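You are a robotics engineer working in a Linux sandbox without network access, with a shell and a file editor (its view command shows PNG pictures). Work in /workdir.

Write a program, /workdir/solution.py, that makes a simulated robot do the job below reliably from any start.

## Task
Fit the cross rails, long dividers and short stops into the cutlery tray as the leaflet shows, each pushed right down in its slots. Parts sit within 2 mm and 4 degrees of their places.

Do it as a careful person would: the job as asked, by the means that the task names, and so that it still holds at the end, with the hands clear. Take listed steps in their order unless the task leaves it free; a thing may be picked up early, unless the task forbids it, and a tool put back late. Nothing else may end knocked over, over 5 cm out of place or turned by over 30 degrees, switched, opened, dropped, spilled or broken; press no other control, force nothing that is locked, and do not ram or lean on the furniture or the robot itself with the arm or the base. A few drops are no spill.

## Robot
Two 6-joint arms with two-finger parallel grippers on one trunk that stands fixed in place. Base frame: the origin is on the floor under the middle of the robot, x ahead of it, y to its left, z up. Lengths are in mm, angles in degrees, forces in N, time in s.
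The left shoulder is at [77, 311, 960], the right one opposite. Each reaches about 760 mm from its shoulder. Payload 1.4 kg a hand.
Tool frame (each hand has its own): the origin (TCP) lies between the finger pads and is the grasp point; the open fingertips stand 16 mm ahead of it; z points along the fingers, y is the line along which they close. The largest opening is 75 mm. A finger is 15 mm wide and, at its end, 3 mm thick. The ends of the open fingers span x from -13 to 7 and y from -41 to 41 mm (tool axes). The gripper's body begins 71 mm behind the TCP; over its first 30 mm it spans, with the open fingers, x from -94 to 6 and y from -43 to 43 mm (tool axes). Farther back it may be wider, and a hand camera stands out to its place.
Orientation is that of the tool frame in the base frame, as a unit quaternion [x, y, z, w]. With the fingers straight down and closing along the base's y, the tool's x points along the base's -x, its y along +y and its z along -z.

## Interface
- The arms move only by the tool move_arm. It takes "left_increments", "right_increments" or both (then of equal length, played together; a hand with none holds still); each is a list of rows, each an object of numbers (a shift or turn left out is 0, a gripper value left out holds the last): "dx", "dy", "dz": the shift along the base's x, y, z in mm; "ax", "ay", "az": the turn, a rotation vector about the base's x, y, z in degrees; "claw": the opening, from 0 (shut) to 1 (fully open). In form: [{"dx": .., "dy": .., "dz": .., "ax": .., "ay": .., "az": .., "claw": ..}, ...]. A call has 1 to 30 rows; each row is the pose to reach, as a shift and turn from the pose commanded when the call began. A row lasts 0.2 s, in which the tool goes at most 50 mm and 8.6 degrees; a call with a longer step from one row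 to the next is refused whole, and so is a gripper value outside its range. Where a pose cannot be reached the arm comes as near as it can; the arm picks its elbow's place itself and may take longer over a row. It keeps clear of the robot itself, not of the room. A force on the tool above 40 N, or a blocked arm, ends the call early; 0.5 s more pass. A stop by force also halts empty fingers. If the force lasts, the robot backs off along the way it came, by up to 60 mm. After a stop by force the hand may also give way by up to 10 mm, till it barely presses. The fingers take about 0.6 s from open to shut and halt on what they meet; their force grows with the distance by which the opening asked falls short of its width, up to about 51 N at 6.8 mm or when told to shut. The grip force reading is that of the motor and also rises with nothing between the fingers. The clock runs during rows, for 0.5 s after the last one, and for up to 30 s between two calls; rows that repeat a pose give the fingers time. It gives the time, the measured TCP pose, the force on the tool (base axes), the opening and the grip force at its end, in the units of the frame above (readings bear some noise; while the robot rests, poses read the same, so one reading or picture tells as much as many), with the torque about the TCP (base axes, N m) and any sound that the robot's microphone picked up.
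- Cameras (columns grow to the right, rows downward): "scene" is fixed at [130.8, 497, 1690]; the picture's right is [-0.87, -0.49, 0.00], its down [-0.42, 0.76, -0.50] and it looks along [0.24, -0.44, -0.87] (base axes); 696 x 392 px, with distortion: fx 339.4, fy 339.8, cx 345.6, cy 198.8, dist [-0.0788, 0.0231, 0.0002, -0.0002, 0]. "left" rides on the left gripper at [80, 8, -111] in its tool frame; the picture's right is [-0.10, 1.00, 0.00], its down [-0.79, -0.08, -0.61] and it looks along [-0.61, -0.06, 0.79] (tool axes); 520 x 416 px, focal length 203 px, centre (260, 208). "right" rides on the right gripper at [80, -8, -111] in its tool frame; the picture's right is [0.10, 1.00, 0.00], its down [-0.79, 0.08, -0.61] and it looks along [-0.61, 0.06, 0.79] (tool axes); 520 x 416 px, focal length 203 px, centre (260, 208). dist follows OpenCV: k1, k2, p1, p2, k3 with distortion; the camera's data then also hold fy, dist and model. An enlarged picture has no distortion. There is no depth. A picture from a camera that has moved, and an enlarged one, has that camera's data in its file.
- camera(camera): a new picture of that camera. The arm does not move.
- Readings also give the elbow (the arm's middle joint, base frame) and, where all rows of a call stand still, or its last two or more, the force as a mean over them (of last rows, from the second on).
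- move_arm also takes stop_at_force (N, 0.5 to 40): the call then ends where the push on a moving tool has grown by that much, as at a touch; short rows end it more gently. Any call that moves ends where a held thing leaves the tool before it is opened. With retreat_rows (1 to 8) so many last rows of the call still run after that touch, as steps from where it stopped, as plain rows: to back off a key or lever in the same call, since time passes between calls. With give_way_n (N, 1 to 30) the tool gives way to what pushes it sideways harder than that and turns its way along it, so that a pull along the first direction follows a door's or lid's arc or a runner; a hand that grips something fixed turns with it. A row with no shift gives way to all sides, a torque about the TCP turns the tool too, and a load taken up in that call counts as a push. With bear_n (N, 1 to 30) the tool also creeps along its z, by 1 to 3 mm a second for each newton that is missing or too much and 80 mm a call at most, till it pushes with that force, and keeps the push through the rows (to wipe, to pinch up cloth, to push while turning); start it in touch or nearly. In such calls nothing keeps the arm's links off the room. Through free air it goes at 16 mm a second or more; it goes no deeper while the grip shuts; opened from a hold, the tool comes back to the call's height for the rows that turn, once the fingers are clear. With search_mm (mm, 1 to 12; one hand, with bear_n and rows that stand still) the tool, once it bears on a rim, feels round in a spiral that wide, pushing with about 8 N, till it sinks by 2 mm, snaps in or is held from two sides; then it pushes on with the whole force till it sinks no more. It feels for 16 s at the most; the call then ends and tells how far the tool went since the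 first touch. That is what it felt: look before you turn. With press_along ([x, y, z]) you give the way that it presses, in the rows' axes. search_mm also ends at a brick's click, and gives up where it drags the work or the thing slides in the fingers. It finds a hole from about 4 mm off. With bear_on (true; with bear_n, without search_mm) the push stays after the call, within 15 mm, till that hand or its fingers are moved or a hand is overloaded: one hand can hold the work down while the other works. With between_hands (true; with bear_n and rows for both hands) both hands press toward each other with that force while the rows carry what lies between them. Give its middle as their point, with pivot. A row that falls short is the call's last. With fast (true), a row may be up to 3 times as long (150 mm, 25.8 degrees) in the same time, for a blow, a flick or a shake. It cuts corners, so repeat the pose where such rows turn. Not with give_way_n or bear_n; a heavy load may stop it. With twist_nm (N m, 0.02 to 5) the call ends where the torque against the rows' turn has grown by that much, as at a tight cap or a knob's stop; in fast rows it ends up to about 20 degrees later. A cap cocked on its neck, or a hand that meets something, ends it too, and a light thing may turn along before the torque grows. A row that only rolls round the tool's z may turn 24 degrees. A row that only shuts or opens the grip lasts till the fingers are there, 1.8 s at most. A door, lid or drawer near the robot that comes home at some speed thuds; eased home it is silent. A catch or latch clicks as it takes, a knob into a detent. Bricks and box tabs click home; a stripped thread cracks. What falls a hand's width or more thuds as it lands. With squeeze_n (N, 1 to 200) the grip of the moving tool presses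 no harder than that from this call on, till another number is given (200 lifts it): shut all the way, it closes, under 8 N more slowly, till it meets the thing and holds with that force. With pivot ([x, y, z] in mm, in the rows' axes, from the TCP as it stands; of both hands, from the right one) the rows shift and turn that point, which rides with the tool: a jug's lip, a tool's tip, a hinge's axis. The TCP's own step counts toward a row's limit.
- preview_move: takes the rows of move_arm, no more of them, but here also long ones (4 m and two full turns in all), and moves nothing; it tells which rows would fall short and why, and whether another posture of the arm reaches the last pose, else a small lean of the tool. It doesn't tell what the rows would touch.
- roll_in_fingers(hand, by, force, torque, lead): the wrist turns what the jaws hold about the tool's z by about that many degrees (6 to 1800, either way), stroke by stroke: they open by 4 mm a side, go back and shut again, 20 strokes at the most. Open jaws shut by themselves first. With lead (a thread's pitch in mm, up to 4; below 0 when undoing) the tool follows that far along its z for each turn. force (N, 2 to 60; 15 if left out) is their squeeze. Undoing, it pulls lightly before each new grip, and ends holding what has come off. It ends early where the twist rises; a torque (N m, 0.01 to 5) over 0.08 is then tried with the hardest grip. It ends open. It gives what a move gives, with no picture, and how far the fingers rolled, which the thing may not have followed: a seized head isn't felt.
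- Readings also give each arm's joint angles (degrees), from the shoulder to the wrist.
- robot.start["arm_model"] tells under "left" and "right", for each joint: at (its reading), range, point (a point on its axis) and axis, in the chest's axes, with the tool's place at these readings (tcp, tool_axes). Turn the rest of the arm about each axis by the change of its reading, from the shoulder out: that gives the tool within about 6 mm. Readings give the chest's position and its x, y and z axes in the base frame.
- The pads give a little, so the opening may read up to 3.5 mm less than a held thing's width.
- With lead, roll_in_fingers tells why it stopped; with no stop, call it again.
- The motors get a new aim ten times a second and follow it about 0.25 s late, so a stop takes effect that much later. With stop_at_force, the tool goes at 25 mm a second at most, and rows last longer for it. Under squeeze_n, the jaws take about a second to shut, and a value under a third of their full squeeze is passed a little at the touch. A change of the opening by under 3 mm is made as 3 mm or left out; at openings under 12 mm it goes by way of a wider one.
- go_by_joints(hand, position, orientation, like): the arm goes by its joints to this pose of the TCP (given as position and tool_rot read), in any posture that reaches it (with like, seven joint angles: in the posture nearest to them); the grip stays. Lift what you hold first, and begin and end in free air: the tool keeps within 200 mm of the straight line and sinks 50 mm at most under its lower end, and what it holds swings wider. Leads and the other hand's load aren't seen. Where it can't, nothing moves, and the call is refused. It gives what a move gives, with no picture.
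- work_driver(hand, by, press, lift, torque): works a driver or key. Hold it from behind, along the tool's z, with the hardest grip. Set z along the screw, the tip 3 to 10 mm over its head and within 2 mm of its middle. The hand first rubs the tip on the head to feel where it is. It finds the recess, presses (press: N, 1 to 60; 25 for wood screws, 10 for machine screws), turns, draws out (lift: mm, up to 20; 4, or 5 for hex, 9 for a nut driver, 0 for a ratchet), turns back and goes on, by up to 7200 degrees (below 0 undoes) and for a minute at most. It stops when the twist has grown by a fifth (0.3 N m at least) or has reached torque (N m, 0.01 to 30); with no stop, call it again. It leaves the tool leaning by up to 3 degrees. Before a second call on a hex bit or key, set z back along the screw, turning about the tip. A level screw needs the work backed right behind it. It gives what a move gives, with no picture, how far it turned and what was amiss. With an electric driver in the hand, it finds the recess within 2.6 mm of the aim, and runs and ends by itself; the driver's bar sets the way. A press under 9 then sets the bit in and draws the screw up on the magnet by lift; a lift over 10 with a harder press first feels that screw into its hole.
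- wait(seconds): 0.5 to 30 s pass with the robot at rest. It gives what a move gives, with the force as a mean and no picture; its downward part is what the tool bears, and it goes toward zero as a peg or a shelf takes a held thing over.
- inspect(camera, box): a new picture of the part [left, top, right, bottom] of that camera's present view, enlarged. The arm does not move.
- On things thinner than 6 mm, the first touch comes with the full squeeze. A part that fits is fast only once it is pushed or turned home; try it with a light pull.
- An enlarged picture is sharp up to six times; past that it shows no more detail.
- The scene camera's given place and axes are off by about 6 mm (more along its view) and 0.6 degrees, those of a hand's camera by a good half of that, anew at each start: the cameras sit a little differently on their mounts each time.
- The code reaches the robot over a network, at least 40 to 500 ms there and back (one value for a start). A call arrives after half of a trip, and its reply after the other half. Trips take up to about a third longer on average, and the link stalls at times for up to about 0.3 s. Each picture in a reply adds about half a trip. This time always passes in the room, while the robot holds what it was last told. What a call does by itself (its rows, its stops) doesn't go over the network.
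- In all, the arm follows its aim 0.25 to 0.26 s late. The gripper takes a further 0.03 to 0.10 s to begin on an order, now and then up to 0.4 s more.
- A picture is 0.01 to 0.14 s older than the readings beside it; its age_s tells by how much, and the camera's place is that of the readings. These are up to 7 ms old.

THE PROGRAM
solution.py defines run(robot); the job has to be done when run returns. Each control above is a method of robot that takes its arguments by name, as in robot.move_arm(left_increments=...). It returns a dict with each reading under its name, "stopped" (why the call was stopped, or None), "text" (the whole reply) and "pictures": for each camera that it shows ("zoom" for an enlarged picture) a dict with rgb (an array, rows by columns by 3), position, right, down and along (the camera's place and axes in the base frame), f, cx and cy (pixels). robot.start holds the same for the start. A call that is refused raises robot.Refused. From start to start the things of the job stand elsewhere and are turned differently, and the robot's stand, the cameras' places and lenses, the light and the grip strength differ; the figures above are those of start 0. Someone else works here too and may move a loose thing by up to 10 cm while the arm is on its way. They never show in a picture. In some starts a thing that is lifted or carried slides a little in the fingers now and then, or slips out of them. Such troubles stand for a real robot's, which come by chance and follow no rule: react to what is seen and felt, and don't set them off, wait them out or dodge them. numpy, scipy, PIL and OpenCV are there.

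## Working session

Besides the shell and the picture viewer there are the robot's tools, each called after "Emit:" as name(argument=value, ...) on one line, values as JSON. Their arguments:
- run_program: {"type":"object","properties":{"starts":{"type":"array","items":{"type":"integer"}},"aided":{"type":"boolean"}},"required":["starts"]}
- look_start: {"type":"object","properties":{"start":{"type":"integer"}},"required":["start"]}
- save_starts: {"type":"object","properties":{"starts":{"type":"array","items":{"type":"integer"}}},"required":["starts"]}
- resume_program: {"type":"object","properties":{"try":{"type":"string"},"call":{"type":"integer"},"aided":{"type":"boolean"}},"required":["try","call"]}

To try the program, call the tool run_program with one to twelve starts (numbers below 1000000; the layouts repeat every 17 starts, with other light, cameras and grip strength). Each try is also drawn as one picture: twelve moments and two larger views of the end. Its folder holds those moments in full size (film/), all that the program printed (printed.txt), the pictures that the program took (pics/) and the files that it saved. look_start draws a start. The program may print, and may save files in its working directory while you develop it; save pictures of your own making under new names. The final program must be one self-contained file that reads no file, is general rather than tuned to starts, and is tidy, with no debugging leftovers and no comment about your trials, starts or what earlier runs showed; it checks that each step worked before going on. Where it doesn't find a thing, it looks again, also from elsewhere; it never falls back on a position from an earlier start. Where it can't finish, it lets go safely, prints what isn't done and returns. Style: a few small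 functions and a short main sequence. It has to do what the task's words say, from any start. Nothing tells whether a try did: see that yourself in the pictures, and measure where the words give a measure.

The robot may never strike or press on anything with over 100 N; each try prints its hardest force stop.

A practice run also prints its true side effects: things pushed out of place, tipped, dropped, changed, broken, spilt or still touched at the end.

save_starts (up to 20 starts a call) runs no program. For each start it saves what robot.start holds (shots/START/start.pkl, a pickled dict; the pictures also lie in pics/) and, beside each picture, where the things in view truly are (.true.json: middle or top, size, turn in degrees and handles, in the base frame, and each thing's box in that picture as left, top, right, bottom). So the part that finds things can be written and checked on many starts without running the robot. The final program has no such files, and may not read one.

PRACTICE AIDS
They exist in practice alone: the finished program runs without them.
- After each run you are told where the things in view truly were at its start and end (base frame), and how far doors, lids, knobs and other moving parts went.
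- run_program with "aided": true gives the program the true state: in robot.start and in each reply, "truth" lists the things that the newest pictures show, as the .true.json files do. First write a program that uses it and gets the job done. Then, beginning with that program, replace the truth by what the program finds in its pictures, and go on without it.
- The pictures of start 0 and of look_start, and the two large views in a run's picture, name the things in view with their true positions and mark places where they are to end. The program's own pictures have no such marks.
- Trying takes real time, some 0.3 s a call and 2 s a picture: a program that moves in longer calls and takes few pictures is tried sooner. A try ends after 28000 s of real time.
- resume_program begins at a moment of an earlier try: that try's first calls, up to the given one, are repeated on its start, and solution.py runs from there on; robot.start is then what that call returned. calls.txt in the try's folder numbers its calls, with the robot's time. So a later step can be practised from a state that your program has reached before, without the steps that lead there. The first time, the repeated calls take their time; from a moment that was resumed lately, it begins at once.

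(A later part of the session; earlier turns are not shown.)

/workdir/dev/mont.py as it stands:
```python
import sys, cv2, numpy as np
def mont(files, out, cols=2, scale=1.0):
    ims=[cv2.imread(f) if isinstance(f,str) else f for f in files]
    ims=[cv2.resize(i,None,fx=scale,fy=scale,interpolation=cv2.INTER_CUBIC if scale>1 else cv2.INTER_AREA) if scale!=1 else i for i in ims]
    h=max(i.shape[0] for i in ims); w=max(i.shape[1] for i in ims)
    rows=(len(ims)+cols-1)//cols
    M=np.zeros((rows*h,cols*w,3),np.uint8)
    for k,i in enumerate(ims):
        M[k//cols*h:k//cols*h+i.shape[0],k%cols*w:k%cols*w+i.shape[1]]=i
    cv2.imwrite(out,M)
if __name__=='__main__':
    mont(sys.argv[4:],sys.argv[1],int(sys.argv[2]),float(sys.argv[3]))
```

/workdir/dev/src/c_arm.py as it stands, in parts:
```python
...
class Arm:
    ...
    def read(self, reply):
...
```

```bash
cd /workdir/runs; grep -E "=====|RESULT|state|work" 011_start5/printed.txt | sed -e 's/  */ /g' | cut -c1-175 | awk '/short stop/{f=1} f' | head -120
```

```text
===== short stop left cost 8.0 [95. 77.2] [ 3. -0. 44.3 -169.1 0. 61.6] 28.0
[241] state x=1.11 y=[2.2 0.5] h=[72.7 74.6] roll=-0.49 F=[0.2 0. 0.2] slip=[ 2.6 0.9 2.1 0.1 -1.8 -1.8] err=[-1.5 0.6 -1.4 1. ]
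[246] state x=-1.68 y=[0.5 0.1] h=[49.4 56.5] roll=0.01 F=[0.3 0.2 1.2] slip=[ 1. 0.1 -2.3 0.1 -7.1 0. ] err=[-3.6 0.3 -3.3 2. ]
[252] state x=-0.05 y=[0.1 0.3] h=[55. 54.3] roll=0.08 F=[-0.9 -0.4 -0.6] slip=[-0. -0.1 0.2 0. 0.5 0.2] err=[-3.5 0.1 -2.4 9. ]
[253] work offset=[ 0. 0. 50. 0. 0. 0.] push=[ 0 0 -3 0 0 0] shake=[0 0 0]
[256] state x=-2.72 y=[0.5 0.4] h=[40.9 36.1] roll=0.47 F=[ 1.1 -0.5 0.5] slip=[-8.6 0.2 -2.5 0.1 5.9 -0.1] err=[-9.3 0.3 -5.6 7. ]
[256] work offset=[ 0. 0. 23. 0. 0. 0.] push=[ 0 0 -3 0 0 0] shake=[0 0 0]
[259] state x=-1.01 y=[0. 0.2] h=[30.5 31.2] roll=0.19 F=[-1.2 0.9 6.2] slip=[ 2.1 0.1 -2.7 0.1 -2.1 0. ] err=[-8.1 0. -9.2 4. ]
[259] work offset=[ 0. 0. 30.8 0. 0. 0. ] push=[ 0. 0. -4.5 0. 0. 0. ] shake=[ 1.4 1.4 31.4]
[262] state x=-1.3 y=[-0.1 -0. ] h=[29.6 29.3] roll=-0.05 F=[ 1.1 -0.2 5.8] slip=[-0.7 -0. -1.7 0.1 0.5 0.1] err=[ -8.9 -0. -10.5 4. ]
[262] work offset=[ 0. 0. 29.5 0. 0. 0. ] push=[ 0. 0. -5. 0. 0. 0.] shake=[ 1.8 1.8 40.3]
[265] state x=-1.62 y=[-0.2 -0.3] h=[31.3 28.1] roll=-0.02 F=[-0.4 -1.4 3.7] slip=[-0.4 0. 0.4 0. 3.2 -0.1] err=[ -7.9 -0.3 -10.3 4. ]
[265] work offset=[ 0. 0. 29.7 0. 0. 0. ] push=[ 0. 0. -5.5 0. 0. 0. ] shake=[ 2.2 2.2 49.3]
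[269] state x=-2.54 y=[-0.3 -0.3] h=[31.6 26.1] roll=-0.01 F=[ 1.3 -0.6 5. ] slip=[-1.9 0.1 0.8 0.1 5.8 -0.2] err=[ -6.8 -0.3 -10.3 1. ]
[269] work offset=[ 0. 0. 28.8 0. 0. 0. ] push=[ 0. 0. -6. 0. 0. 0.] shake=[ 2.6 2.6 58.2]
[273] state x=-10.27 y=[ 0.4 -0.1] h=[28.6 20.9] roll=-0.02 F=[ 2. -0.2 5.4] slip=[-9.2 0.3 -1.4 0. 8.1 -0.6] err=[-11.6 0.1 -12.5 5. ]
[273] work offset=[0. 0. 2.8 0. 0. 0. ] push=[ 0 0 -3 0 0 0] shake=[0 0 0]
[276] state x=-8.58 y=[-0. -0.3] h=[21.5 16.6] roll=-0.39 F=[-2.9 0.3 7.8] slip=[ 0.3 0.1 -2.5 -0. 2.6 -0.3] err=[ -8.2 1. -16. 11. ]
[276] work offset=[ 0. 0. 19.1 0. 0. 0. ] push=[ 0. 0. -4.5 0. 0. 0. ] shake=[ 1.4 1.4 31.4]
[280] state x=-6.84 y=[-0.1 -0.3] h=[17.5 16.2] roll=-0.2 F=[ 0.5 -1.2 4.2] slip=[-0. -0.2 0. -0.1 0.5 0.2] err=[ -7. 0.9 -16.2 15. ]
[280] work offset=[ 0. 0. 16.8 0. 0. 0. ] push=[ 0. 0. -5. 0. 0. 0.] shake=[ 1.8 1.8 40.3]
[283] state x=-6.6 y=[-0.4 -0.4] h=[16.9 15.9] roll=-0.22 F=[-3.1 -0.8 5.7] slip=[-0.1 -0.3 -0.2 -0.1 0.3 0.5] err=[ -6.9 0.7 -16.6 15. ]
[283] work offset=[ 0. 0. 16.4 0. 0. 0. ] push=[ 0. 0. -5.5 0. 0. 0. ] shake=[ 2.2 2.2 49.3]
[286] state x=-5.63 y=[-0.7 -0.4] h=[15.2 13.8] roll=-0.43 F=[ 2.1 -1.9 6.9] slip=[ 1.2 -0.3 -1.7 -0.1 0.5 0.5] err=[ -5.7 -0.3 -18.5 16. ]
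[286] work offset=[ 0. 0. 14.5 0. 0. 0. ] push=[ 0. 0. -6. 0. 0. 0.] shake=[ 2.6 2.6 58.2]
[289] state x=-1.5 y=[ 0.2 -0.4] h=[11.6 10.5] roll=0.01 F=[-0.9 -0.9 5.3] slip=[ 4.5 0.1 -3. -0.1 0.1 -0.4] err=[ -0.8 -0.1 -21.9 16. ]
[289] work offset=[ 0. 0. 11.1 0. 0. 0. ] push=[ 0. 0. -6.5 0. 0. 0. ] shake=[ 3. 3. 67.2]
[292] state x=-1.08 y=[ 0.5 -0.2] h=[ 8.9 10.2] roll=0.1 F=[ 1.8 -0.6 6.1] slip=[ 2.3 0.3 -0.3 -0. -1.8 -0.6] err=[ 0.6 1.1 -22.5 17. ]
[295] state x=-0.32 y=[1.4 0.8] h=[57.6 59.1] roll=0.59 F=[-1.2 -0.1 -1.2] slip=[-0. -0. 0. 0. -0. 0.] err=[ 0.2 0.8 -21.7 17. ]
[299] state x=-1.46 y=[-0.3 -0.3] h=[46.9 51.4] roll=0.11 F=[-1.8 0.3 -1.2] slip=[-1.9 0.1 -4.7 0.3 -4.3 0.2] err=[ -3.2 0.6 -27. 16. ]
[303] state x=-0.19 y=[0.1 0.3] h=[54.1 54.2] roll=-0.01 F=[-0.5 -0.1 -0.8] slip=[-0. -0. 0. -0. -0. -0.] err=[ -6. 0.2 -26.9 11. ]
[304] work offset=[ 0. 0. 50. 0. 0. 0.] push=[ 0 0 -3 0 0 0] shake=[0 0 0]
[307] state x=2.95 y=[3.8 3.9] h=[41.7 42.2] roll=1.17 F=[ 3.7 -0.8 0.4] slip=[-0. -0. 0. -0. -0. -0.] err=[ -5. 1.3 -26. 12. ]
[307] work offset=[ 0. 0. 23. 0. 0. 0.] push=[ 0 0 -3 0 0 0] shake=[0 0 0]
[310] state x=-1.03 y=[4.6 4.6] h=[28.5 22.6] roll=1.12 F=[ 1.4 -0.4 2.9] slip=[-4. 0.2 4.4 0.1 6.5 -0.2] err=[ -7.2 1.1 -22.6 12. ]
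[310] work offset=[0. 0. 3.5 0. 0. 0. ] push=[ 0 0 -3 0 0 0] shake=[0 0 0]
[313] state x=-3.71 y=[3.1 4.2] h=[24.3 15.5] roll=0.29 F=[-3.4 -0.1 6.3] slip=[-4.8 0. -3.5 0. 8.4 0.4] err=[ -5.5 0.6 -26.4 17. ]
[313] work offset=[ 0. 0. 19.9 0. 0. 0. ] push=[ 0. 0. -4.5 0. 0. 0. ] shake=[ 1.4 1.4 31.4]
[317] state x=3.7 y=[1.3 0.6] h=[1. 8.3] roll=0.55 F=[ 0.5 -0.1 -0.1] slip=[ 8.2 -0.3 -2.2 0. -7.9 0. ] err=[ 2.6 0.7 -29.6 26. ]
[317] work offset=[0. 0. 0. 0. 0. 0.] push=[ 0 0 -3 0 0 0] shake=[0 0 0]
[320] state x=5.76 y=[-1.1 -0.1] h=[-2.5 3.7] roll=-0.41 F=[ 0.8 -1.8 3.7] slip=[ 6.3 -0.5 -1.4 -0. -6. 1. ] err=[ 3.2 -0.4 -31.6 19. ]
[320] work offset=[0. 0. 0. 0. 0. 0.] push=[ 0 0 -8 0 0 0] shake=[0 0 0]
[323] state x=-0.11 y=[-0.3 -0. ] h=[0.2 0.8] roll=-0.1 F=[-1. -0.8 7.7] slip=[-2.1 0.1 -1.8 -0.1 0.3 -0.2] err=[ -2.1 -0.1 -33.5 13. ]
RESULT True
===== short stop left cost 3.9 [50. 25.8] [ 4.7 -0. 45.9 -173.9 0. 46.6] 28.0
[341] state x=-1.58 y=[-1.3 -1.8] h=[84.8 78.3] roll=-0.56 F=[-1.9 0.8 -0.2] slip=[-3.7 0.1 6.2 0.3 6.2 -0.1] err=[ 5.1 -0.3 4.4 1. ]
[345] state x=-6.05 y=[0.9 1. ] h=[61.9 56.9] roll=0.33 F=[-1.5 0.5 -0.6] slip=[-4.8 0.3 4.1 0.3 5. -0.1] err=[ 1.9 -0.2 8.3 6. ]
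[352] state x=-3.05 y=[1.2 0.8] h=[56. 53.5] roll=0.41 F=[-0.8 -0.1 -0.1] slip=[-3.2 0.4 0.8 0.3 2.7 -0.3] err=[-1.2 -0.2 9.8 11. ]
[356] state x=-0.74 y=[-0.1 0.1] h=[57.5 56.6] roll=0.16 F=[-1.5 0.9 0.3] slip=[-0.5 0.1 0.8 0.1 0.7 0.1] err=[-1.6 -0.1 11. 13. ]
[357] work offset=[ 0. 0. 50. 0. 0. 0.] push=[ 0 0 -3 0 0 0] shake=[0 0 0]
[360] state x=12.36 y=[0.1 0.2] h=[38.5 46.6] roll=0.11 F=[-3.8 2. 0.1] slip=[11. -1.1 -1.9 -0.4 -7.9 0.1] err=[ 5.5 -0.9 8.3 15. ]
[360] work offset=[ 0. 0. 23. 0. 0. 0.] push=[ 0 0 -3 0 0 0] shake=[0 0 0]
[363] state x=11.95 y=[-0.9 0.4] h=[42. 44.7] roll=-0.55 F=[-1.6 2.6 11.1] slip=[-0.3 0.1 -0.2 -0.1 -0. -0. ] err=[ 6.5 -1.1 7.3 9. ]
[363] work offset=[ 0. 0. 43.4 0. 0. 0. ] push=[ 0. 0. -4.5 0. 0. 0. ] shake=[ 1.4 1.4 31.4]
[367] state x=-1.68 y=[-0.1 -0.5] h=[38.4 36.2] roll=0.11 F=[-1. 1.2 4.1] slip=[-7. 1.1 -3.2 0.3 3.7 -1. ] err=[1.1 0.6 4.3 8. ]
[367] work offset=[ 0. 0. 15.3 0. 0. 0. ] push=[ 0 0 -3 0 0 0] shake=[0 0 0]
[370] state x=-2.27 y=[-0.3 -0.7] h=[33.3 34.5] roll=-0.38 F=[-4. 2.1 10.1] slip=[-0.7 0.1 -3.2 -0.1 -2.5 -0.6] err=[-1.1 0.7 0.9 9. ]
[370] work offset=[ 0. 0. 33.9 0. 0. 0. ] push=[ 0. 0. -4.5 0. 0. 0. ] shake=[ 1.4 1.4 31.4]
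[374] state x=-11.59 y=[ 0. -0.6] h=[37.5 31.8] roll=-0.31 F=[-1.2 0.1 4.9] slip=[-9.1 0.3 0.7 0.1 6.6 -0.3] err=[-7.3 0.8 1.5 8. ]
[374] work offset=[ 0. 0. 34.6 0. 0. 0. ] push=[ 0. 0. -5. 0. 0. 0.] shake=[ 1.8 1.8 40.3]
[378] state x=1.95 y=[-0.9 -0.7] h=[31.4 38. ] roll=-0.34 F=[-3. 0.9 3.9] slip=[11.9 -0.3 1.4 -0.2 -8.2 0.6] err=[ 1.7 0.4 1.5 13. ]
[378] work offset=[ 0. 0. 34.7 0. 0. 0. ] push=[ 0. 0. -5.5 0. 0. 0. ] shake=[ 2.2 2.2 49.3]
[382] state x=-6.14 y=[-0.1 0.6] h=[34.4 25.9] roll=0.21 F=[-0.1 -0.5 4. ] slip=[-6.3 -0. -1.9 0.1 9.1 0.5] err=[-0.6 0.2 -0.1 6. ]
[382] work offset=[0. 0. 8.2 0. 0. 0. ] push=[ 0 0 -3 0 0 0] shake=[0 0 0]
[385] state x=-5.56 y=[-0.1 0.9] h=[26.5 26.1] roll=0.83 F=[-2.4 3.3 7.7] slip=[-3.8 0.1 -3. 0.2 -1.8 0.2] err=[-3.6 0. -3.7 7. ]
[385] work offset=[ 0. 0. 26.3 0. 0. 0. ] push=[ 0. 0. -4.5 0. 0. 0. ] shake=[ 1.4 1.4 31.4]
[389] state x=-9.61 y=[0.3 0.6] h=[24.1 21.9] roll=0.31 F=[-0.6 0.9 3.6] slip=[-4.1 0. -2.7 0.1 1.4 0.1] err=[-6.9 0.3 -6.1 6. ]
[389] work offset=[ 0. 0. 23. 0. 0. 0.] push=[ 0. 0. -5. 0. 0. 0.] shake=[ 1.8 1.8 40.3]
[392] state x=-9.89 y=[0.8 0.3] h=[19.9 19.3] roll=0.36 F=[ 0.2 -0.4 4.2] slip=[-0.8 0.1 -2.9 -0. -1.1 -0.4] err=[-7.9 0.4 -9.4 6. ]
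[392] work offset=[ 0. 0. 19.6 0. 0. 0. ] push=[ 0. 0. -5.5 0. 0. 0. ] shake=[ 2.2 2.2 49.3]
[395] state x=-9.73 y=[0.5 0.1] h=[17.3 17.4] roll=-0.17 F=[ 1.8 -1.8 4.8] slip=[ 0.3 -0.1 -1.1 -0.1 -1.4 -0.1] err=[-8.1 0.3 -9.7 6. ]
[395] work offset=[ 0. 0. 17.4 0. 0. 0. ] push=[ 0. 0. -6. 0. 0. 0.] shake=[ 2.6 2.6 58.2]
[398] state x=-9.68 y=[ 0.5 -0.8] h=[3. 2.5] roll=0.03 F=[ 0.7 -2.1 0. ] slip=[ 0.1 -0.2 -0. -0. -0.2 -0.3] err=[ -8.7 0.9 -10.3 5. ]
[398] work offset=[0. 0. 0. 0. 0. 0.] push=[ 0 0 -3 0 0 0] shake=[0 0 0]
[401] state x=-15.42 y=[ 0.3 -0.5] h=[ 2.2 -3.8] roll=-0.41 F=[-2.7 0.6 2.9] slip=[-5.6 0.2 -1.6 0. 5.2 0. ] err=[-12. 0.1 -11.9 4. ]
[401] work offset=[0. 0. 0. 0. 0. 0.] push=[ 0 0 -8 0 0 0] shake=[0 0 0]
[404] state x=-12.38 y=[1. 0.1] h=[-0.7 -3.4] roll=0.77 F=[0.5 0.4 5.9] slip=[-0. 0. 0. -0. -0. -0.] err=[-10.4 1.2 -12.1 4. ]
RESULT True
===== short stop left cost 20.0 [ 95. -25.8] [ 3. -0. 44.3 -169.1 0. 61.6] 28.0
[420] state x=-14.09 y=[ 0.8 -0.6] h=[89.4 62.4] roll=-0.34 F=[-2.2 0.8 -0.8] slip=[-17.2 1.3 1.6 0.6 28.7 -1.6] err=[-2.8 1.1 -3.2 1. ]
[427] state x=12.79 y=[21.4 21. ] h=[62.2 57. ] roll=-3.07 F=[-3.1 2.5 0.2] slip=[ 2. 0.2 4.2 0.2 3. -0.1] err=[ 2.3 0.5 -0.5 27. ]
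[434] state x=17.36 y=[26. 25.4] h=[49.8 48.6] roll=-3.36 F=[ 4.1 -2.5 3.3] slip=[ 1.1 -0.2 0.9 0. -0.5 -0.4] err=[ 3.2 0.2 0.1 30. ]
[441] state x=14.82 y=[26.3 26.5] h=[49.2 47.4] roll=-2.95 F=[-2.2 0.5 1. ] slip=[-0. 0. 0.2 0. -0.3 0.5] err=[ 2.9 0.7 0.2 29. ]
[442] work offset=[ 0. 0. 50. 0. 0. 0.] push=[ 0 0 -3 0 0 0] shake=[0 0 0]
[445] state x=14.51 y=[26.4 26.5] h=[49.1 47.3] roll=-3.03 F=[ 0.4 -0.3 5.8] slip=[-0. 0. -0. -0. -0.1 -0. ] err=[ 2.5 0.8 0.1 29. ]
[448] state x=4.87 y=[22.8 22. ] h=[73.5 52.1] roll=-3.66 F=[-1.2 1.3 0.8] slip=[-7.2 0.1 -5.2 0.1 20.3 0.3] err=[ 4.7 -0.1 -6.2 29. ]
[455] state x=11.9 y=[26.1 23.1] h=[57.4 42.4] roll=-10.94 F=[-0.7 -1.3 5. ] slip=[-4.7 -0.7 4.2 -0.1 7.8 1.4] err=[ 5. -0.8 -1.5 44. ]
[462] state x=10.79 y=[27.1 22.7] h=[53.3 42.6] roll=-13.27 F=[ 0.1 -3.7 5.2] slip=[-0.3 0.5 -0.2 0.2 -0.1 -0. ] err=[ 4.1 -0.5 -1.2 49. ]
[469] state x=10.22 y=[24.9 20.6] h=[55.2 44.6] roll=-13.7 F=[-2.6 -3.5 5.5] slip=[-0. -0.5 3. -0.3 -0.1 -0.1] err=[ 4.5 0.5 1.7 49. ]
[470] work offset=[ 0. 0. 50. 0. 0. 0.] push=[ 0 0 -3 0 0 0] shake=[0 0 0]
[473] state x=16.24 y=[23.6 19.4] h=[51.9 47.4] roll=-15.05 F=[-4.1 1.7 4. ] slip=[ 7.8 -0.1 3.6 0.1 -7.1 -1.2] err=[ 9.9 0.9 3.7 49. ]
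[476] state x=9.12 y=[28.9 22.4] h=[71.3 55.9] roll=-14.99 F=[ 0.2 -0.9 -0.6] slip=[-8.6 0.1 0.8 0.1 10.8 0.4] err=[ 6.8 1.7 4.7 48. ]
[483] state x=9.58 y=[29.3 23.6] h=[60.3 48.8] roll=-14.82 F=[-1.7 -2.8 7.6] slip=[-2.4 -0.1 -1. 0. 0.1 -0.2] err=[ 3.4 1.6 5.1 52. ]
[490] state x=6.17 y=[25.7 20.5] h=[57.3 44.9] roll=-15.49 F=[-1.7 -3.4 4.1] slip=[-0. -0.1 0. -0.1 0. 0.1] err=[ 3.4 1.5 4.5 51. ]
[497] state x=9.75 y=[35.1 29.2] h=[60.5 49.2] roll=-13.69 F=[-0.8 -1.8 3.7] slip=[-0.2 0.2 -0.1 0. 0.2 -0.3] err=[ 3.5 1.8 4.6 52. ]
[498] work offset=[ 0. 0. 50. 0. 0. 0.] push=[ 0 0 -3 0 0 0] shake=[0 0 0]
[501] state x=-4.46 y=[48.8 39.2] h=[65.5 42.9] roll=-17.89 F=[-3.2 0.8 1.8] slip=[-9.2 -0.1 1.9 -0. 6.7 -0.1] err=[-1.3 2.8 7.6 47. ]
[504] state x=-24.97 y=[61.1 45.2] h=[94.6 58.5] roll=-22.23 F=[-0.3 1.1 -0.4] slip=[-3.7 -0.2 -6.8 -0.2 12.8 0.2] err=[-4.1 0.1 0.8 43. ]
RESULT False
```

```bash
cd /workdir/runs/011_start5; grep -E "^\[(241|246|256|341|420|427)\] d.*part" printed.txt | cut -c1-100; python3 ../../dev/mont.py /tmp/m1.jpg 4 0.62 $(grep -E "^\[(241|246|256|341|420|427)\] d.*part" printed.txt | awk '{print $2}')
```

```text
[241] d171_part.jpg share=0.84 moved=[ 1.2  0.8  2.2  0.1 -1.8 -1.8]
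[241] d172_part.jpg share=0.84 moved=[ 1.2  0.8  2.2  0.1 -1.8 -1.8]
[246] d175_part.jpg share=0.68 moved=[-4.5  0.  -2.3  0.1 -7.1  0. ]
[246] d176_part.jpg share=0.68 moved=[-4.5  0.  -2.3  0.1 -7.1  0. ]
[256] d183_part.jpg share=0.66 moved=[-4.   0.1 -3.   0.1  5.9 -0.1]
[256] d184_part.jpg share=0.66 moved=[-4.   0.1 -3.   0.1  5.9 -0.1]
[341] d269_part.jpg share=0.84 moved=[ 1.3 -0.2  5.4  0.3  6.2 -0.1]
[341] d270_part.jpg share=0.84 moved=[ 1.3 -0.2  5.4  0.3  6.2 -0.1]
[420] d343_part.jpg share=0.71 moved=[ 3.6  0.5 -5.3  0.6 28.7 -1.6]
[420] d344_part.jpg share=0.71 moved=[ 3.6  0.5 -5.3  0.6 28.7 -1.6]
[427] d347_part.jpg share=0.62 moved=[ 4.3  0.1  4.   0.2  3.  -0.1]
[427] d348_part.jpg share=0.62 moved=[ 4.3  0.1  4.   0.2  3.  -0.1]
```

View /tmp/m1.jpg

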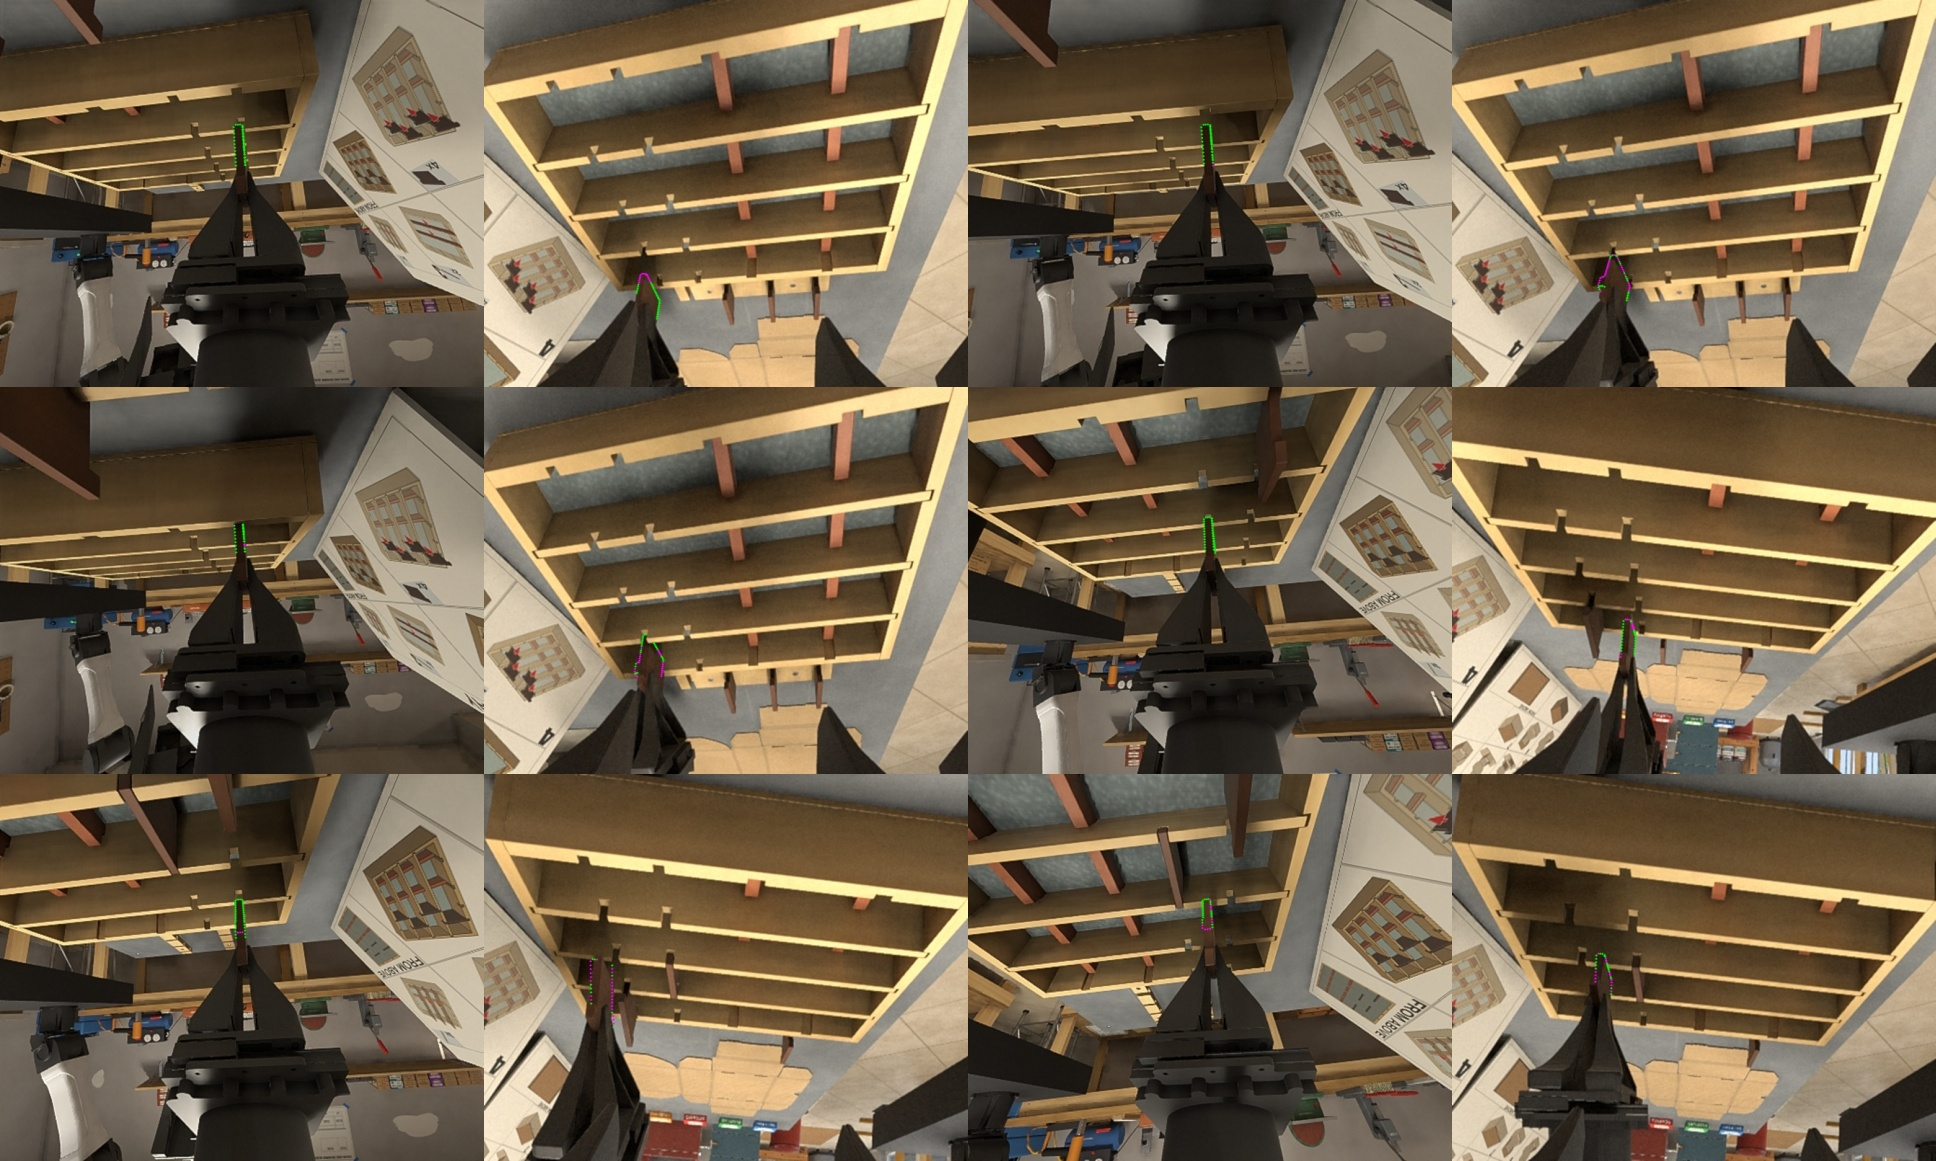

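```bash
cd /workdir/runs; cat > /workdir/dev/st.py <<'E'
import sys,re
# compact view of a run's states: st.py DIR [first part] [last part]
lines=open(sys.argv[1]+'/printed.txt').read().split('\n')
a=int(sys.argv[2]) if len(sys.argv)>2 else 1; b=int(sys.argv[3]) if len(sys.argv)>3 else 99
k=0; share=''
for l in lines:
    l=re.sub(r' +',' ',l).replace('[ ','[').replace(' ]',']').replace('-0. ','0 ').replace('0. ','0 ')
    if l.startswith('====='): k+=1
    if not a<=k<=b: continue
    if '_part.jpg' in l: share=l.split('share=')[1].split()[0]; continue
    if '_eye.jpg' in l:
        if float(l.split('share=')[1].split()[0])<0.7: print(l[:90])
        continue
    if ' state ' in l: print(l.replace(' state',''),'s='+share)
    elif ' work ' in l:
        v=re.findall(r'\[([^\]]*)\]',l)[1:]
        o=v[0].split(); p=v[1].split()
        print('    -> z',o[2],'push',p[0],p[1],p[2],'shake',v[2])
    else: print(l[:170])
E
python3 ../dev/st.py 011_start13 5 8 | sed -e 's/ roll=[^ ]*//' | cut -c1-150
```

```text
===== long divider right cost 3.1 [0 -51.5] [-45. 0 42.5 0 155. 0.] 28.0
[208] post tool=[321. 296. 947.4] heading=-60.0 joints=[-16.4 -10.9 126.4 52.8 48.5 -67.3] cost=4.23 options=12
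[217] shut miss=[-1.2 -0.7 0.1 -0.1 -0.1 0.1] w=5.3
[222] x=-5.35 y=[1. 0.7] h=[69.8 65.5] F=[0.6 0.2 -0.4] slip=[-3.8 -0.2 2.1 -0.4 0.1 -0.1] err=[0.7 0.2 -0.4 1.] s=0.83
[226] x=2.36 y=[0 1.8] h=[55.1 57.] F=[0.5 0.8 0.2] slip=[0.1 -0.2 0.2 -0.4 -0.1 0.] err=[0.8 -1. 0.1 1.] s=0.88
[229] x=0.83 y=[0.3 2.2] h=[53.6 54.] F=[3. 3.7 -1.2] slip=[0 0.1 -0.1 0.2 0 -0.] err=[0.8 -0.8 -0.2 1.] s=0.92
[232] x=0.88 y=[0.1 0.8] h=[55.2 55.1] F=[-1.4 -1.3 -1.2] slip=[0 0 0 0 0 -0.] err=[0.9 -0.1 -0.9 1.] s=0.92
    -> z 50 push 0 0 -3. shake 0 0 0
[236] x=-1.7 y=[-0.8 -1.] h=[44.4 40.4] F=[0.4 -0.2 -0.2] slip=[-0.2 0 0.1 0.1 0.1 -0.] err=[0.1 -1.4 -0.6 1.] s=0.87
    -> z 23. push 0 0 -3 shake 0 0 0
[239] x=-1.74 y=[-1. -0.8] h=[18.5 15.8] F=[0.9 1.7 1.3] slip=[-0.1 0 -0.1 -0.1 0 0.] err=[-0.1 -1.4 -0.8 1.] s=0.93
    -> z 0 push 0 0 -3 shake 0 0 0
[242] x=-0.34 y=[-0.9 -0.6] h=[0 0.3] F=[0.2 0.1 4.6] slip=[0.3 0.1 0.2 -0.1 -0.2 0.1] err=[-0.4 -1.2 -0.9 0.] s=0.95
    -> z 0 push 0 0 -8 shake 0 0 0
[245] x=-0.29 y=[-0.9 -0.3] h=[0 0.4] F=[-1.7 -1.6 9.9] slip=[0.1 0.1 0.1 0 -0.1 0.1] err=[-0.3 -1.1 -0.8 0.] s=0.92
RESULT True
===== short stop left cost 0.0 [95. 77.2] [8.1 0 48. -180 0 0.] 28.0
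[248] post tool=[444.4 14.1 945.6] heading=105.0 joints=[28.8 39.7 63.3 61.8 44.5 -69.5] cost=5.51 options=26
[255] shut miss=[-0.3 -0.1 -0.5 -0.3 0.2 0.3] w=5.0
[260] x=-1.57 y=[-0.4 -1.4] h=[74.5 73.4] F=[-1.6 -1.4 -0.6] slip=[0 0.5 1.4 0 0.8 -1.] err=[-0.9 -0.4 1. 1.] s=0.93
[264] x=0.65 y=[-0.1 -0.2] h=[54.6 54.4] F=[0.5 0.2 0.5] slip=[0 -0.1 -0.2 -0.1 0.1 -0.2] err=[-0.5 0.2 0.5 0.] s=0.73
    -> z 50 push 0 0 -3 shake 0 0 0
[268] x=0.63 y=[0 0.1] h=[48.3 48.] F=[0.3 0 0.9] slip=[-0.1 0 0 0 0.1 0.1] err=[-0.5 0.4 0.2 0.] s=0.72
    -> z 50 push 0 0 -4 shake 1. 0 0.
[271] x=-1.77 y=[4.2 3.9] h=[41.5 37.4] F=[2.1 0.5 -0.8] slip=[-1.8 0.5 -2.4 0.3 4.5 -0.5] err=[-0.5 0.4 -2.6 1.] s=0.78
    -> z 23. push 0 0 -3 shake 0 0 0
[274] x=-1.29 y=[3. 2.5] h=[16.1 17.1] F=[-1.8 0.9 0.3] slip=[0.3 0.7 -0.5 0.3 -1.7 -0.5] err=[-0.8 0.5 -3.4 5.] s=0.67
    -> z 0 push 0 0 -3 shake 0 0 0
[277] x=2.17 y=[2. 1.7] h=[1.8 9.4] F=[1.6 0.1 7.5] slip=[3.5 0 -4.2 0 -7.8 -0.1] err=[-0.3 0.1 -7.6 4.] s=0.92
    -> z 5.6 push 0 0 -4.5 shake 1.4 1.4 31.4
[281] x=-9.34 y=[1.6 0.4] h=[3. -3.8] F=[1.2 -0.6 -1.5] slip=[-8.3 0 5.2 0 8. -0.] err=[-5.9 1.3 -2.6 2.] s=0.69
    -> z 0 push 0 0 -8 shake 0 0 0
[284] x=-6.24 y=[1.6 0.7] h=[2.1 -1.4] F=[-2.2 0.6 6.6] slip=[1. -0.4 1.9 0 1.4 -0.6] err=[-3.6 0.3 -0.7 2.] s=0.85
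[287] x=-0.28 y=[1.5 1.9] h=[61.7 62.2] F=[-0.2 -0.5 -1.1] slip=[5.2 -0.5 2.6 -0.2 -3.9 1.6] err=[-0.8 -0.5 0.9 3.] s=0.78
[290] x=0.35 y=[0.6 0.7] h=[53.4 55.2] F=[1.8 0 -0.1] slip=[0 0.2 -0.1 -0.3 -1.6 -0.2] err=[-0.7 0.4 1.3 2.] s=0.76
    -> z 50 push 0 0 -3 shake 0 0 0
[294] x=-1.14 y=[3.6 3.3] h=[44.2 44.7] F=[0.7 -0.1 0.4] slip=[-0.2 0.2 0 0.1 0 -0.1] err=[-1.8 0.2 1.4 1.] s=0.8
    -> z 23. push 0 0 -3 shake 0 0 0
[297] x=-4.32 y=[1.6 1.] h=[28.6 21.7] F=[0.2 0.1 1.1] slip=[-3.1 0.1 4.6 0.1 7. -0.4] err=[-1.6 1. 5.9 0.] s=0.75
    -> z 3.1 push 0 0 -3 shake 0 0 0
[300] x=-2.36 y=[0.4 0.4] h=[13. 11.4] F=[-1.5 1.1 5.9] slip=[0.3 -0.8 -1.4 -0.1 0.2 -0.] err=[-0.5 -0.2 4.2 3.] s=0.85
    -> z 12.2 push 0 0 -4.5 shake 1.4 1.4 31.4
[303] x=-1.27 y=[-0.5 0.2] h=[10.7 10.4] F=[-1.8 0.9 1.] slip=[0.2 -0.3 -0.8 0 -0.2 1.] err=[0 -0.7 3.6 3.] s=0.87
    -> z 10.6 push 0 0 -5. shake 1.8 1.8 40.3
[306] x=-1.06 y=[-0.5 -0.3] h=[7.7 7.6] F=[-1.2 1.6 2.4] slip=[0.2 -0.2 -0.7 0.1 -0.3 0.1] err=[0.1 -0.8 2.6 3.] s=0.72
    -> z 7.6 push 0 0 -5.5 shake 2.2 2.2 49.3
[309] x=1.73 y=[-0.1 -0.1] h=[0 3.] F=[0.4 0.3 3.4] slip=[2.7 -0.1 -2.3 0 -3.3 0.2] err=[0.8 -1.2 0.4 2.] s=0.77
    -> z 0 push 0 0 -8 shake 0 0 0
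[312] x=-4.15 y=[-0.5 -0.6] h=[0.7 -3.3] F=[2.2 0.1 8.] slip=[-5.9 -0.2 -1.8 0 5.3 0.5] err=[-2.7 -0.8 -2.4 1.] s=0.81
RESULT True
===== short stop left cost 0.0 [50 25.8] [8.1 0 48. -180 0 0.] 28.0
[315] post tool=[356.8 12.3 945.6] heading=75.0 joints=[38.8 9.5 109.5 20.3 62.8 -26.] cost=7.96 options=26
[323] shut miss=[0.5 0.3 0.7 -0.2 0.1 0.3] w=5.0
[328] x=4.18 y=[3.2 1.3] h=[75. 74.7] F=[-2.2 1.4 -0.3] slip=[0.7 0.9 2.4 0.1 0.2 -1.7] err=[-0.2 0.7 0.8 0.] s=0.85
[333] x=-1.22 y=[1.2 0.6] h=[54.7 54.3] F=[0.3 -0.5 -0.2] slip=[-0.4 0.7 0.2 0.2 0.3 -0.7] err=[-1.3 0.7 1.5 0.] s=0.85
[336] x=-0.59 y=[1.1 0.6] h=[54.8 54.2] F=[-0.7 -0.8 -0.7] slip=[-0.2 0 -0.1 0 0.3 -0.2] err=[-1.3 1.4 1.5 1.] s=0.89
[339] x=0.02 y=[0.1 0.1] h=[54.9 55.] F=[-1.1 -0.2 -0.6] slip=[0.3 0 0.1 0 -0.5 0.1] err=[-1. 0.7 0.9 1.] s=0.83
    -> z 50 push 0 0 -3 shake 0 0 0
[343] x=-0.7 y=[0.8 1.1] h=[46.8 45.7] F=[-0.3 -0.4 0.3] slip=[-1.3 0 -0.1 0 1.2 0.1] err=[-1.9 0.9 1.3 1.] s=0.84
    -> z 23. push 0 0 -3 shake 0 0 0
[346] x=-0.44 y=[-0.3 0.5] h=[18.4 17.8] F=[0.2 -0.7 0.5] slip=[1.4 -0.5 -1. -0.1 0.1 0.5] err=[-0.4 -0.1 0.1 1.] s=0.78
    -> z 0 push 0 0 -3 shake 0 0 0
[349] x=0.45 y=[-0.1 -0.2] h=[7.4 9.1] F=[-1. 1. 4.4] slip=[1.7 -1. -1.1 -0.2 -2.3 -0.4] err=[0.2 -0.8 -0.8 1.] s=0.77
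    -> z 8.2 push 0 0 -4.5 shake 1.4 1.4 31.4
[353] x=-0.61 y=[-0.2 0.4] h=[0.3 0.7] F=[1.7 -1. 0.2] slip=[-0.2 0.1 1.3 0.1 -0.2 1.] err=[-0.3 -0.8 -0.5 0.] s=0.75
    -> z 0 push 0 0 -8 shake 0 0 0
[356] x=-0.38 y=[0.4 0.1] h=[-0.1 0.6] F=[2.2 -1.2 8.5] slip=[0.2 0.1 -0.3 0 -0.6 -0.7] err=[-0.3 -0.6 -0.8 0.] s=0.82
RESULT True
===== short stop left cost 0.6 [95. -25.8] [8.1 0 48. -180 0 0.] 28.0
[359] post tool=[358.4 12.8 945.6] heading=75.0 joints=[38.7 9.5 109.9 19.5 62.8 -26.1] cost=7.31 options=26
[367] shut miss=[0.6 0.3 0.5 -0.1 0.2 0.] w=5.2
[372] x=2.36 y=[-2.3 -3.3] h=[74.8 74.4] F=[-1.6 0.2 -1.2] slip=[0.3 0.3 1.4 -0.1 0.1 -0.9] err=[-0.3 -0.7 0.6 0.] s=0.91
[378] x=0.01 y=[1. 0.5] h=[53.2 53.5] F=[-1.8 -0.5 -0.3] slip=[0 0.2 -1. -0.2 -0.4 -0.7] err=[-0.2 0.2 -0.7 0.] s=0.8
[382] x=-0.56 y=[2.5 1.4] h=[53.5 54.1] F=[0.1 -0.4 -0.6] slip=[0.1 0.3 0.3 -0.2 -0.5 -0.9] err=[-0.2 0.6 -0.2 0.] s=0.77
[387] x=-0.24 y=[0.3 -0.6] h=[54.1 54.3] F=[0.3 0.1 0.] slip=[-0.1 0.4 0.3 -0.1 -0.1 -0.9] err=[-0.3 0.7 0.2 0.] s=0.78
    -> z 50 push 0 0 -3 shake 0 0 0
[391] x=0.75 y=[1.7 1.1] h=[43.6 43.9] F=[-1.7 0 -0.1] slip=[0.1 0.1 0 -0.1 0.2 -0.5] err=[-0.1 1.3 0.7 1.] s=0.8
    -> z 23. push 0 0 -3 shake 0 0 0
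[394] x=-0.07 y=[1.4 1.] h=[17.8 16.6] F=[0.3 0.3 0.4] slip=[-0.4 0.2 -0.2 0.1 1.3 -0.3] err=[-0.3 1. 1.2 1.] s=0.77
    -> z 0 push 0 0 -3 shake 0 0 0
[397] x=-0.32 y=[2.2 2.3] h=[12.6 11.9] F=[-1.8 0.8 8.] slip=[0 -0.1 0.2 0 0.1 -0.1] err=[-0.1 1.2 1.2 1.] s=0.63
    -> z 12.2 push 0 0 -4.5 shake 1.4 1.4 31.4
[400] x=-0.35 y=[2.9 2.4] h=[9.4 10.1] F=[0 0.2 4.5] slip=[0.3 0.2 -1.5 0 -0.9 -0.3] err=[-0.1 1. -1.2 1.] s=0.75
    -> z 9.8 push 0 0 -5. shake 1.8 1.8 40.3
[403] x=-0.56 y=[2.2 1.7] h=[7.9 8.9] F=[-1.2 -0.5 5.1] slip=[0.3 -0.1 -1.4 -0.1 -1. -0.1] err=[-0.4 1.9 -2.6 1.] s=0.62
    -> z 8.4 push 0 0 -5.5 shake 2.2 2.2 49.3
[406] x=-0.79 y=[1.6 1.2] h=[5.6 6.1] F=[-4. 1.4 3.5] slip=[0 0.1 -2.7 0.1 -0.5 0.2] err=[-0.3 1.3 -5.1 1.] s=0.54
    -> z 5.9 push 0 0 -6. shake 2.6 2.6 58.2
[409] x=-0.04 y=[1.5 0.7] h=[0 1.6] F=[0.3 -1.2 5.9] slip=[0.8 -0.1 -4.9 0 -1.8 -0.2] err=[-0.8 1.7 -10.2 2.] s=0.72
    -> z 0 push 0 0 -8 shake 0 0 0
[412] x=0.07 y=[1.5 0.4] h=[0.1 -0.4] F=[0 -0.8 9.] slip=[0.4 0.1 -0.3 0 0.8 -0.1] err=[-0.5 0.9 -10.2 3.] s=0.7
RESULT True
```

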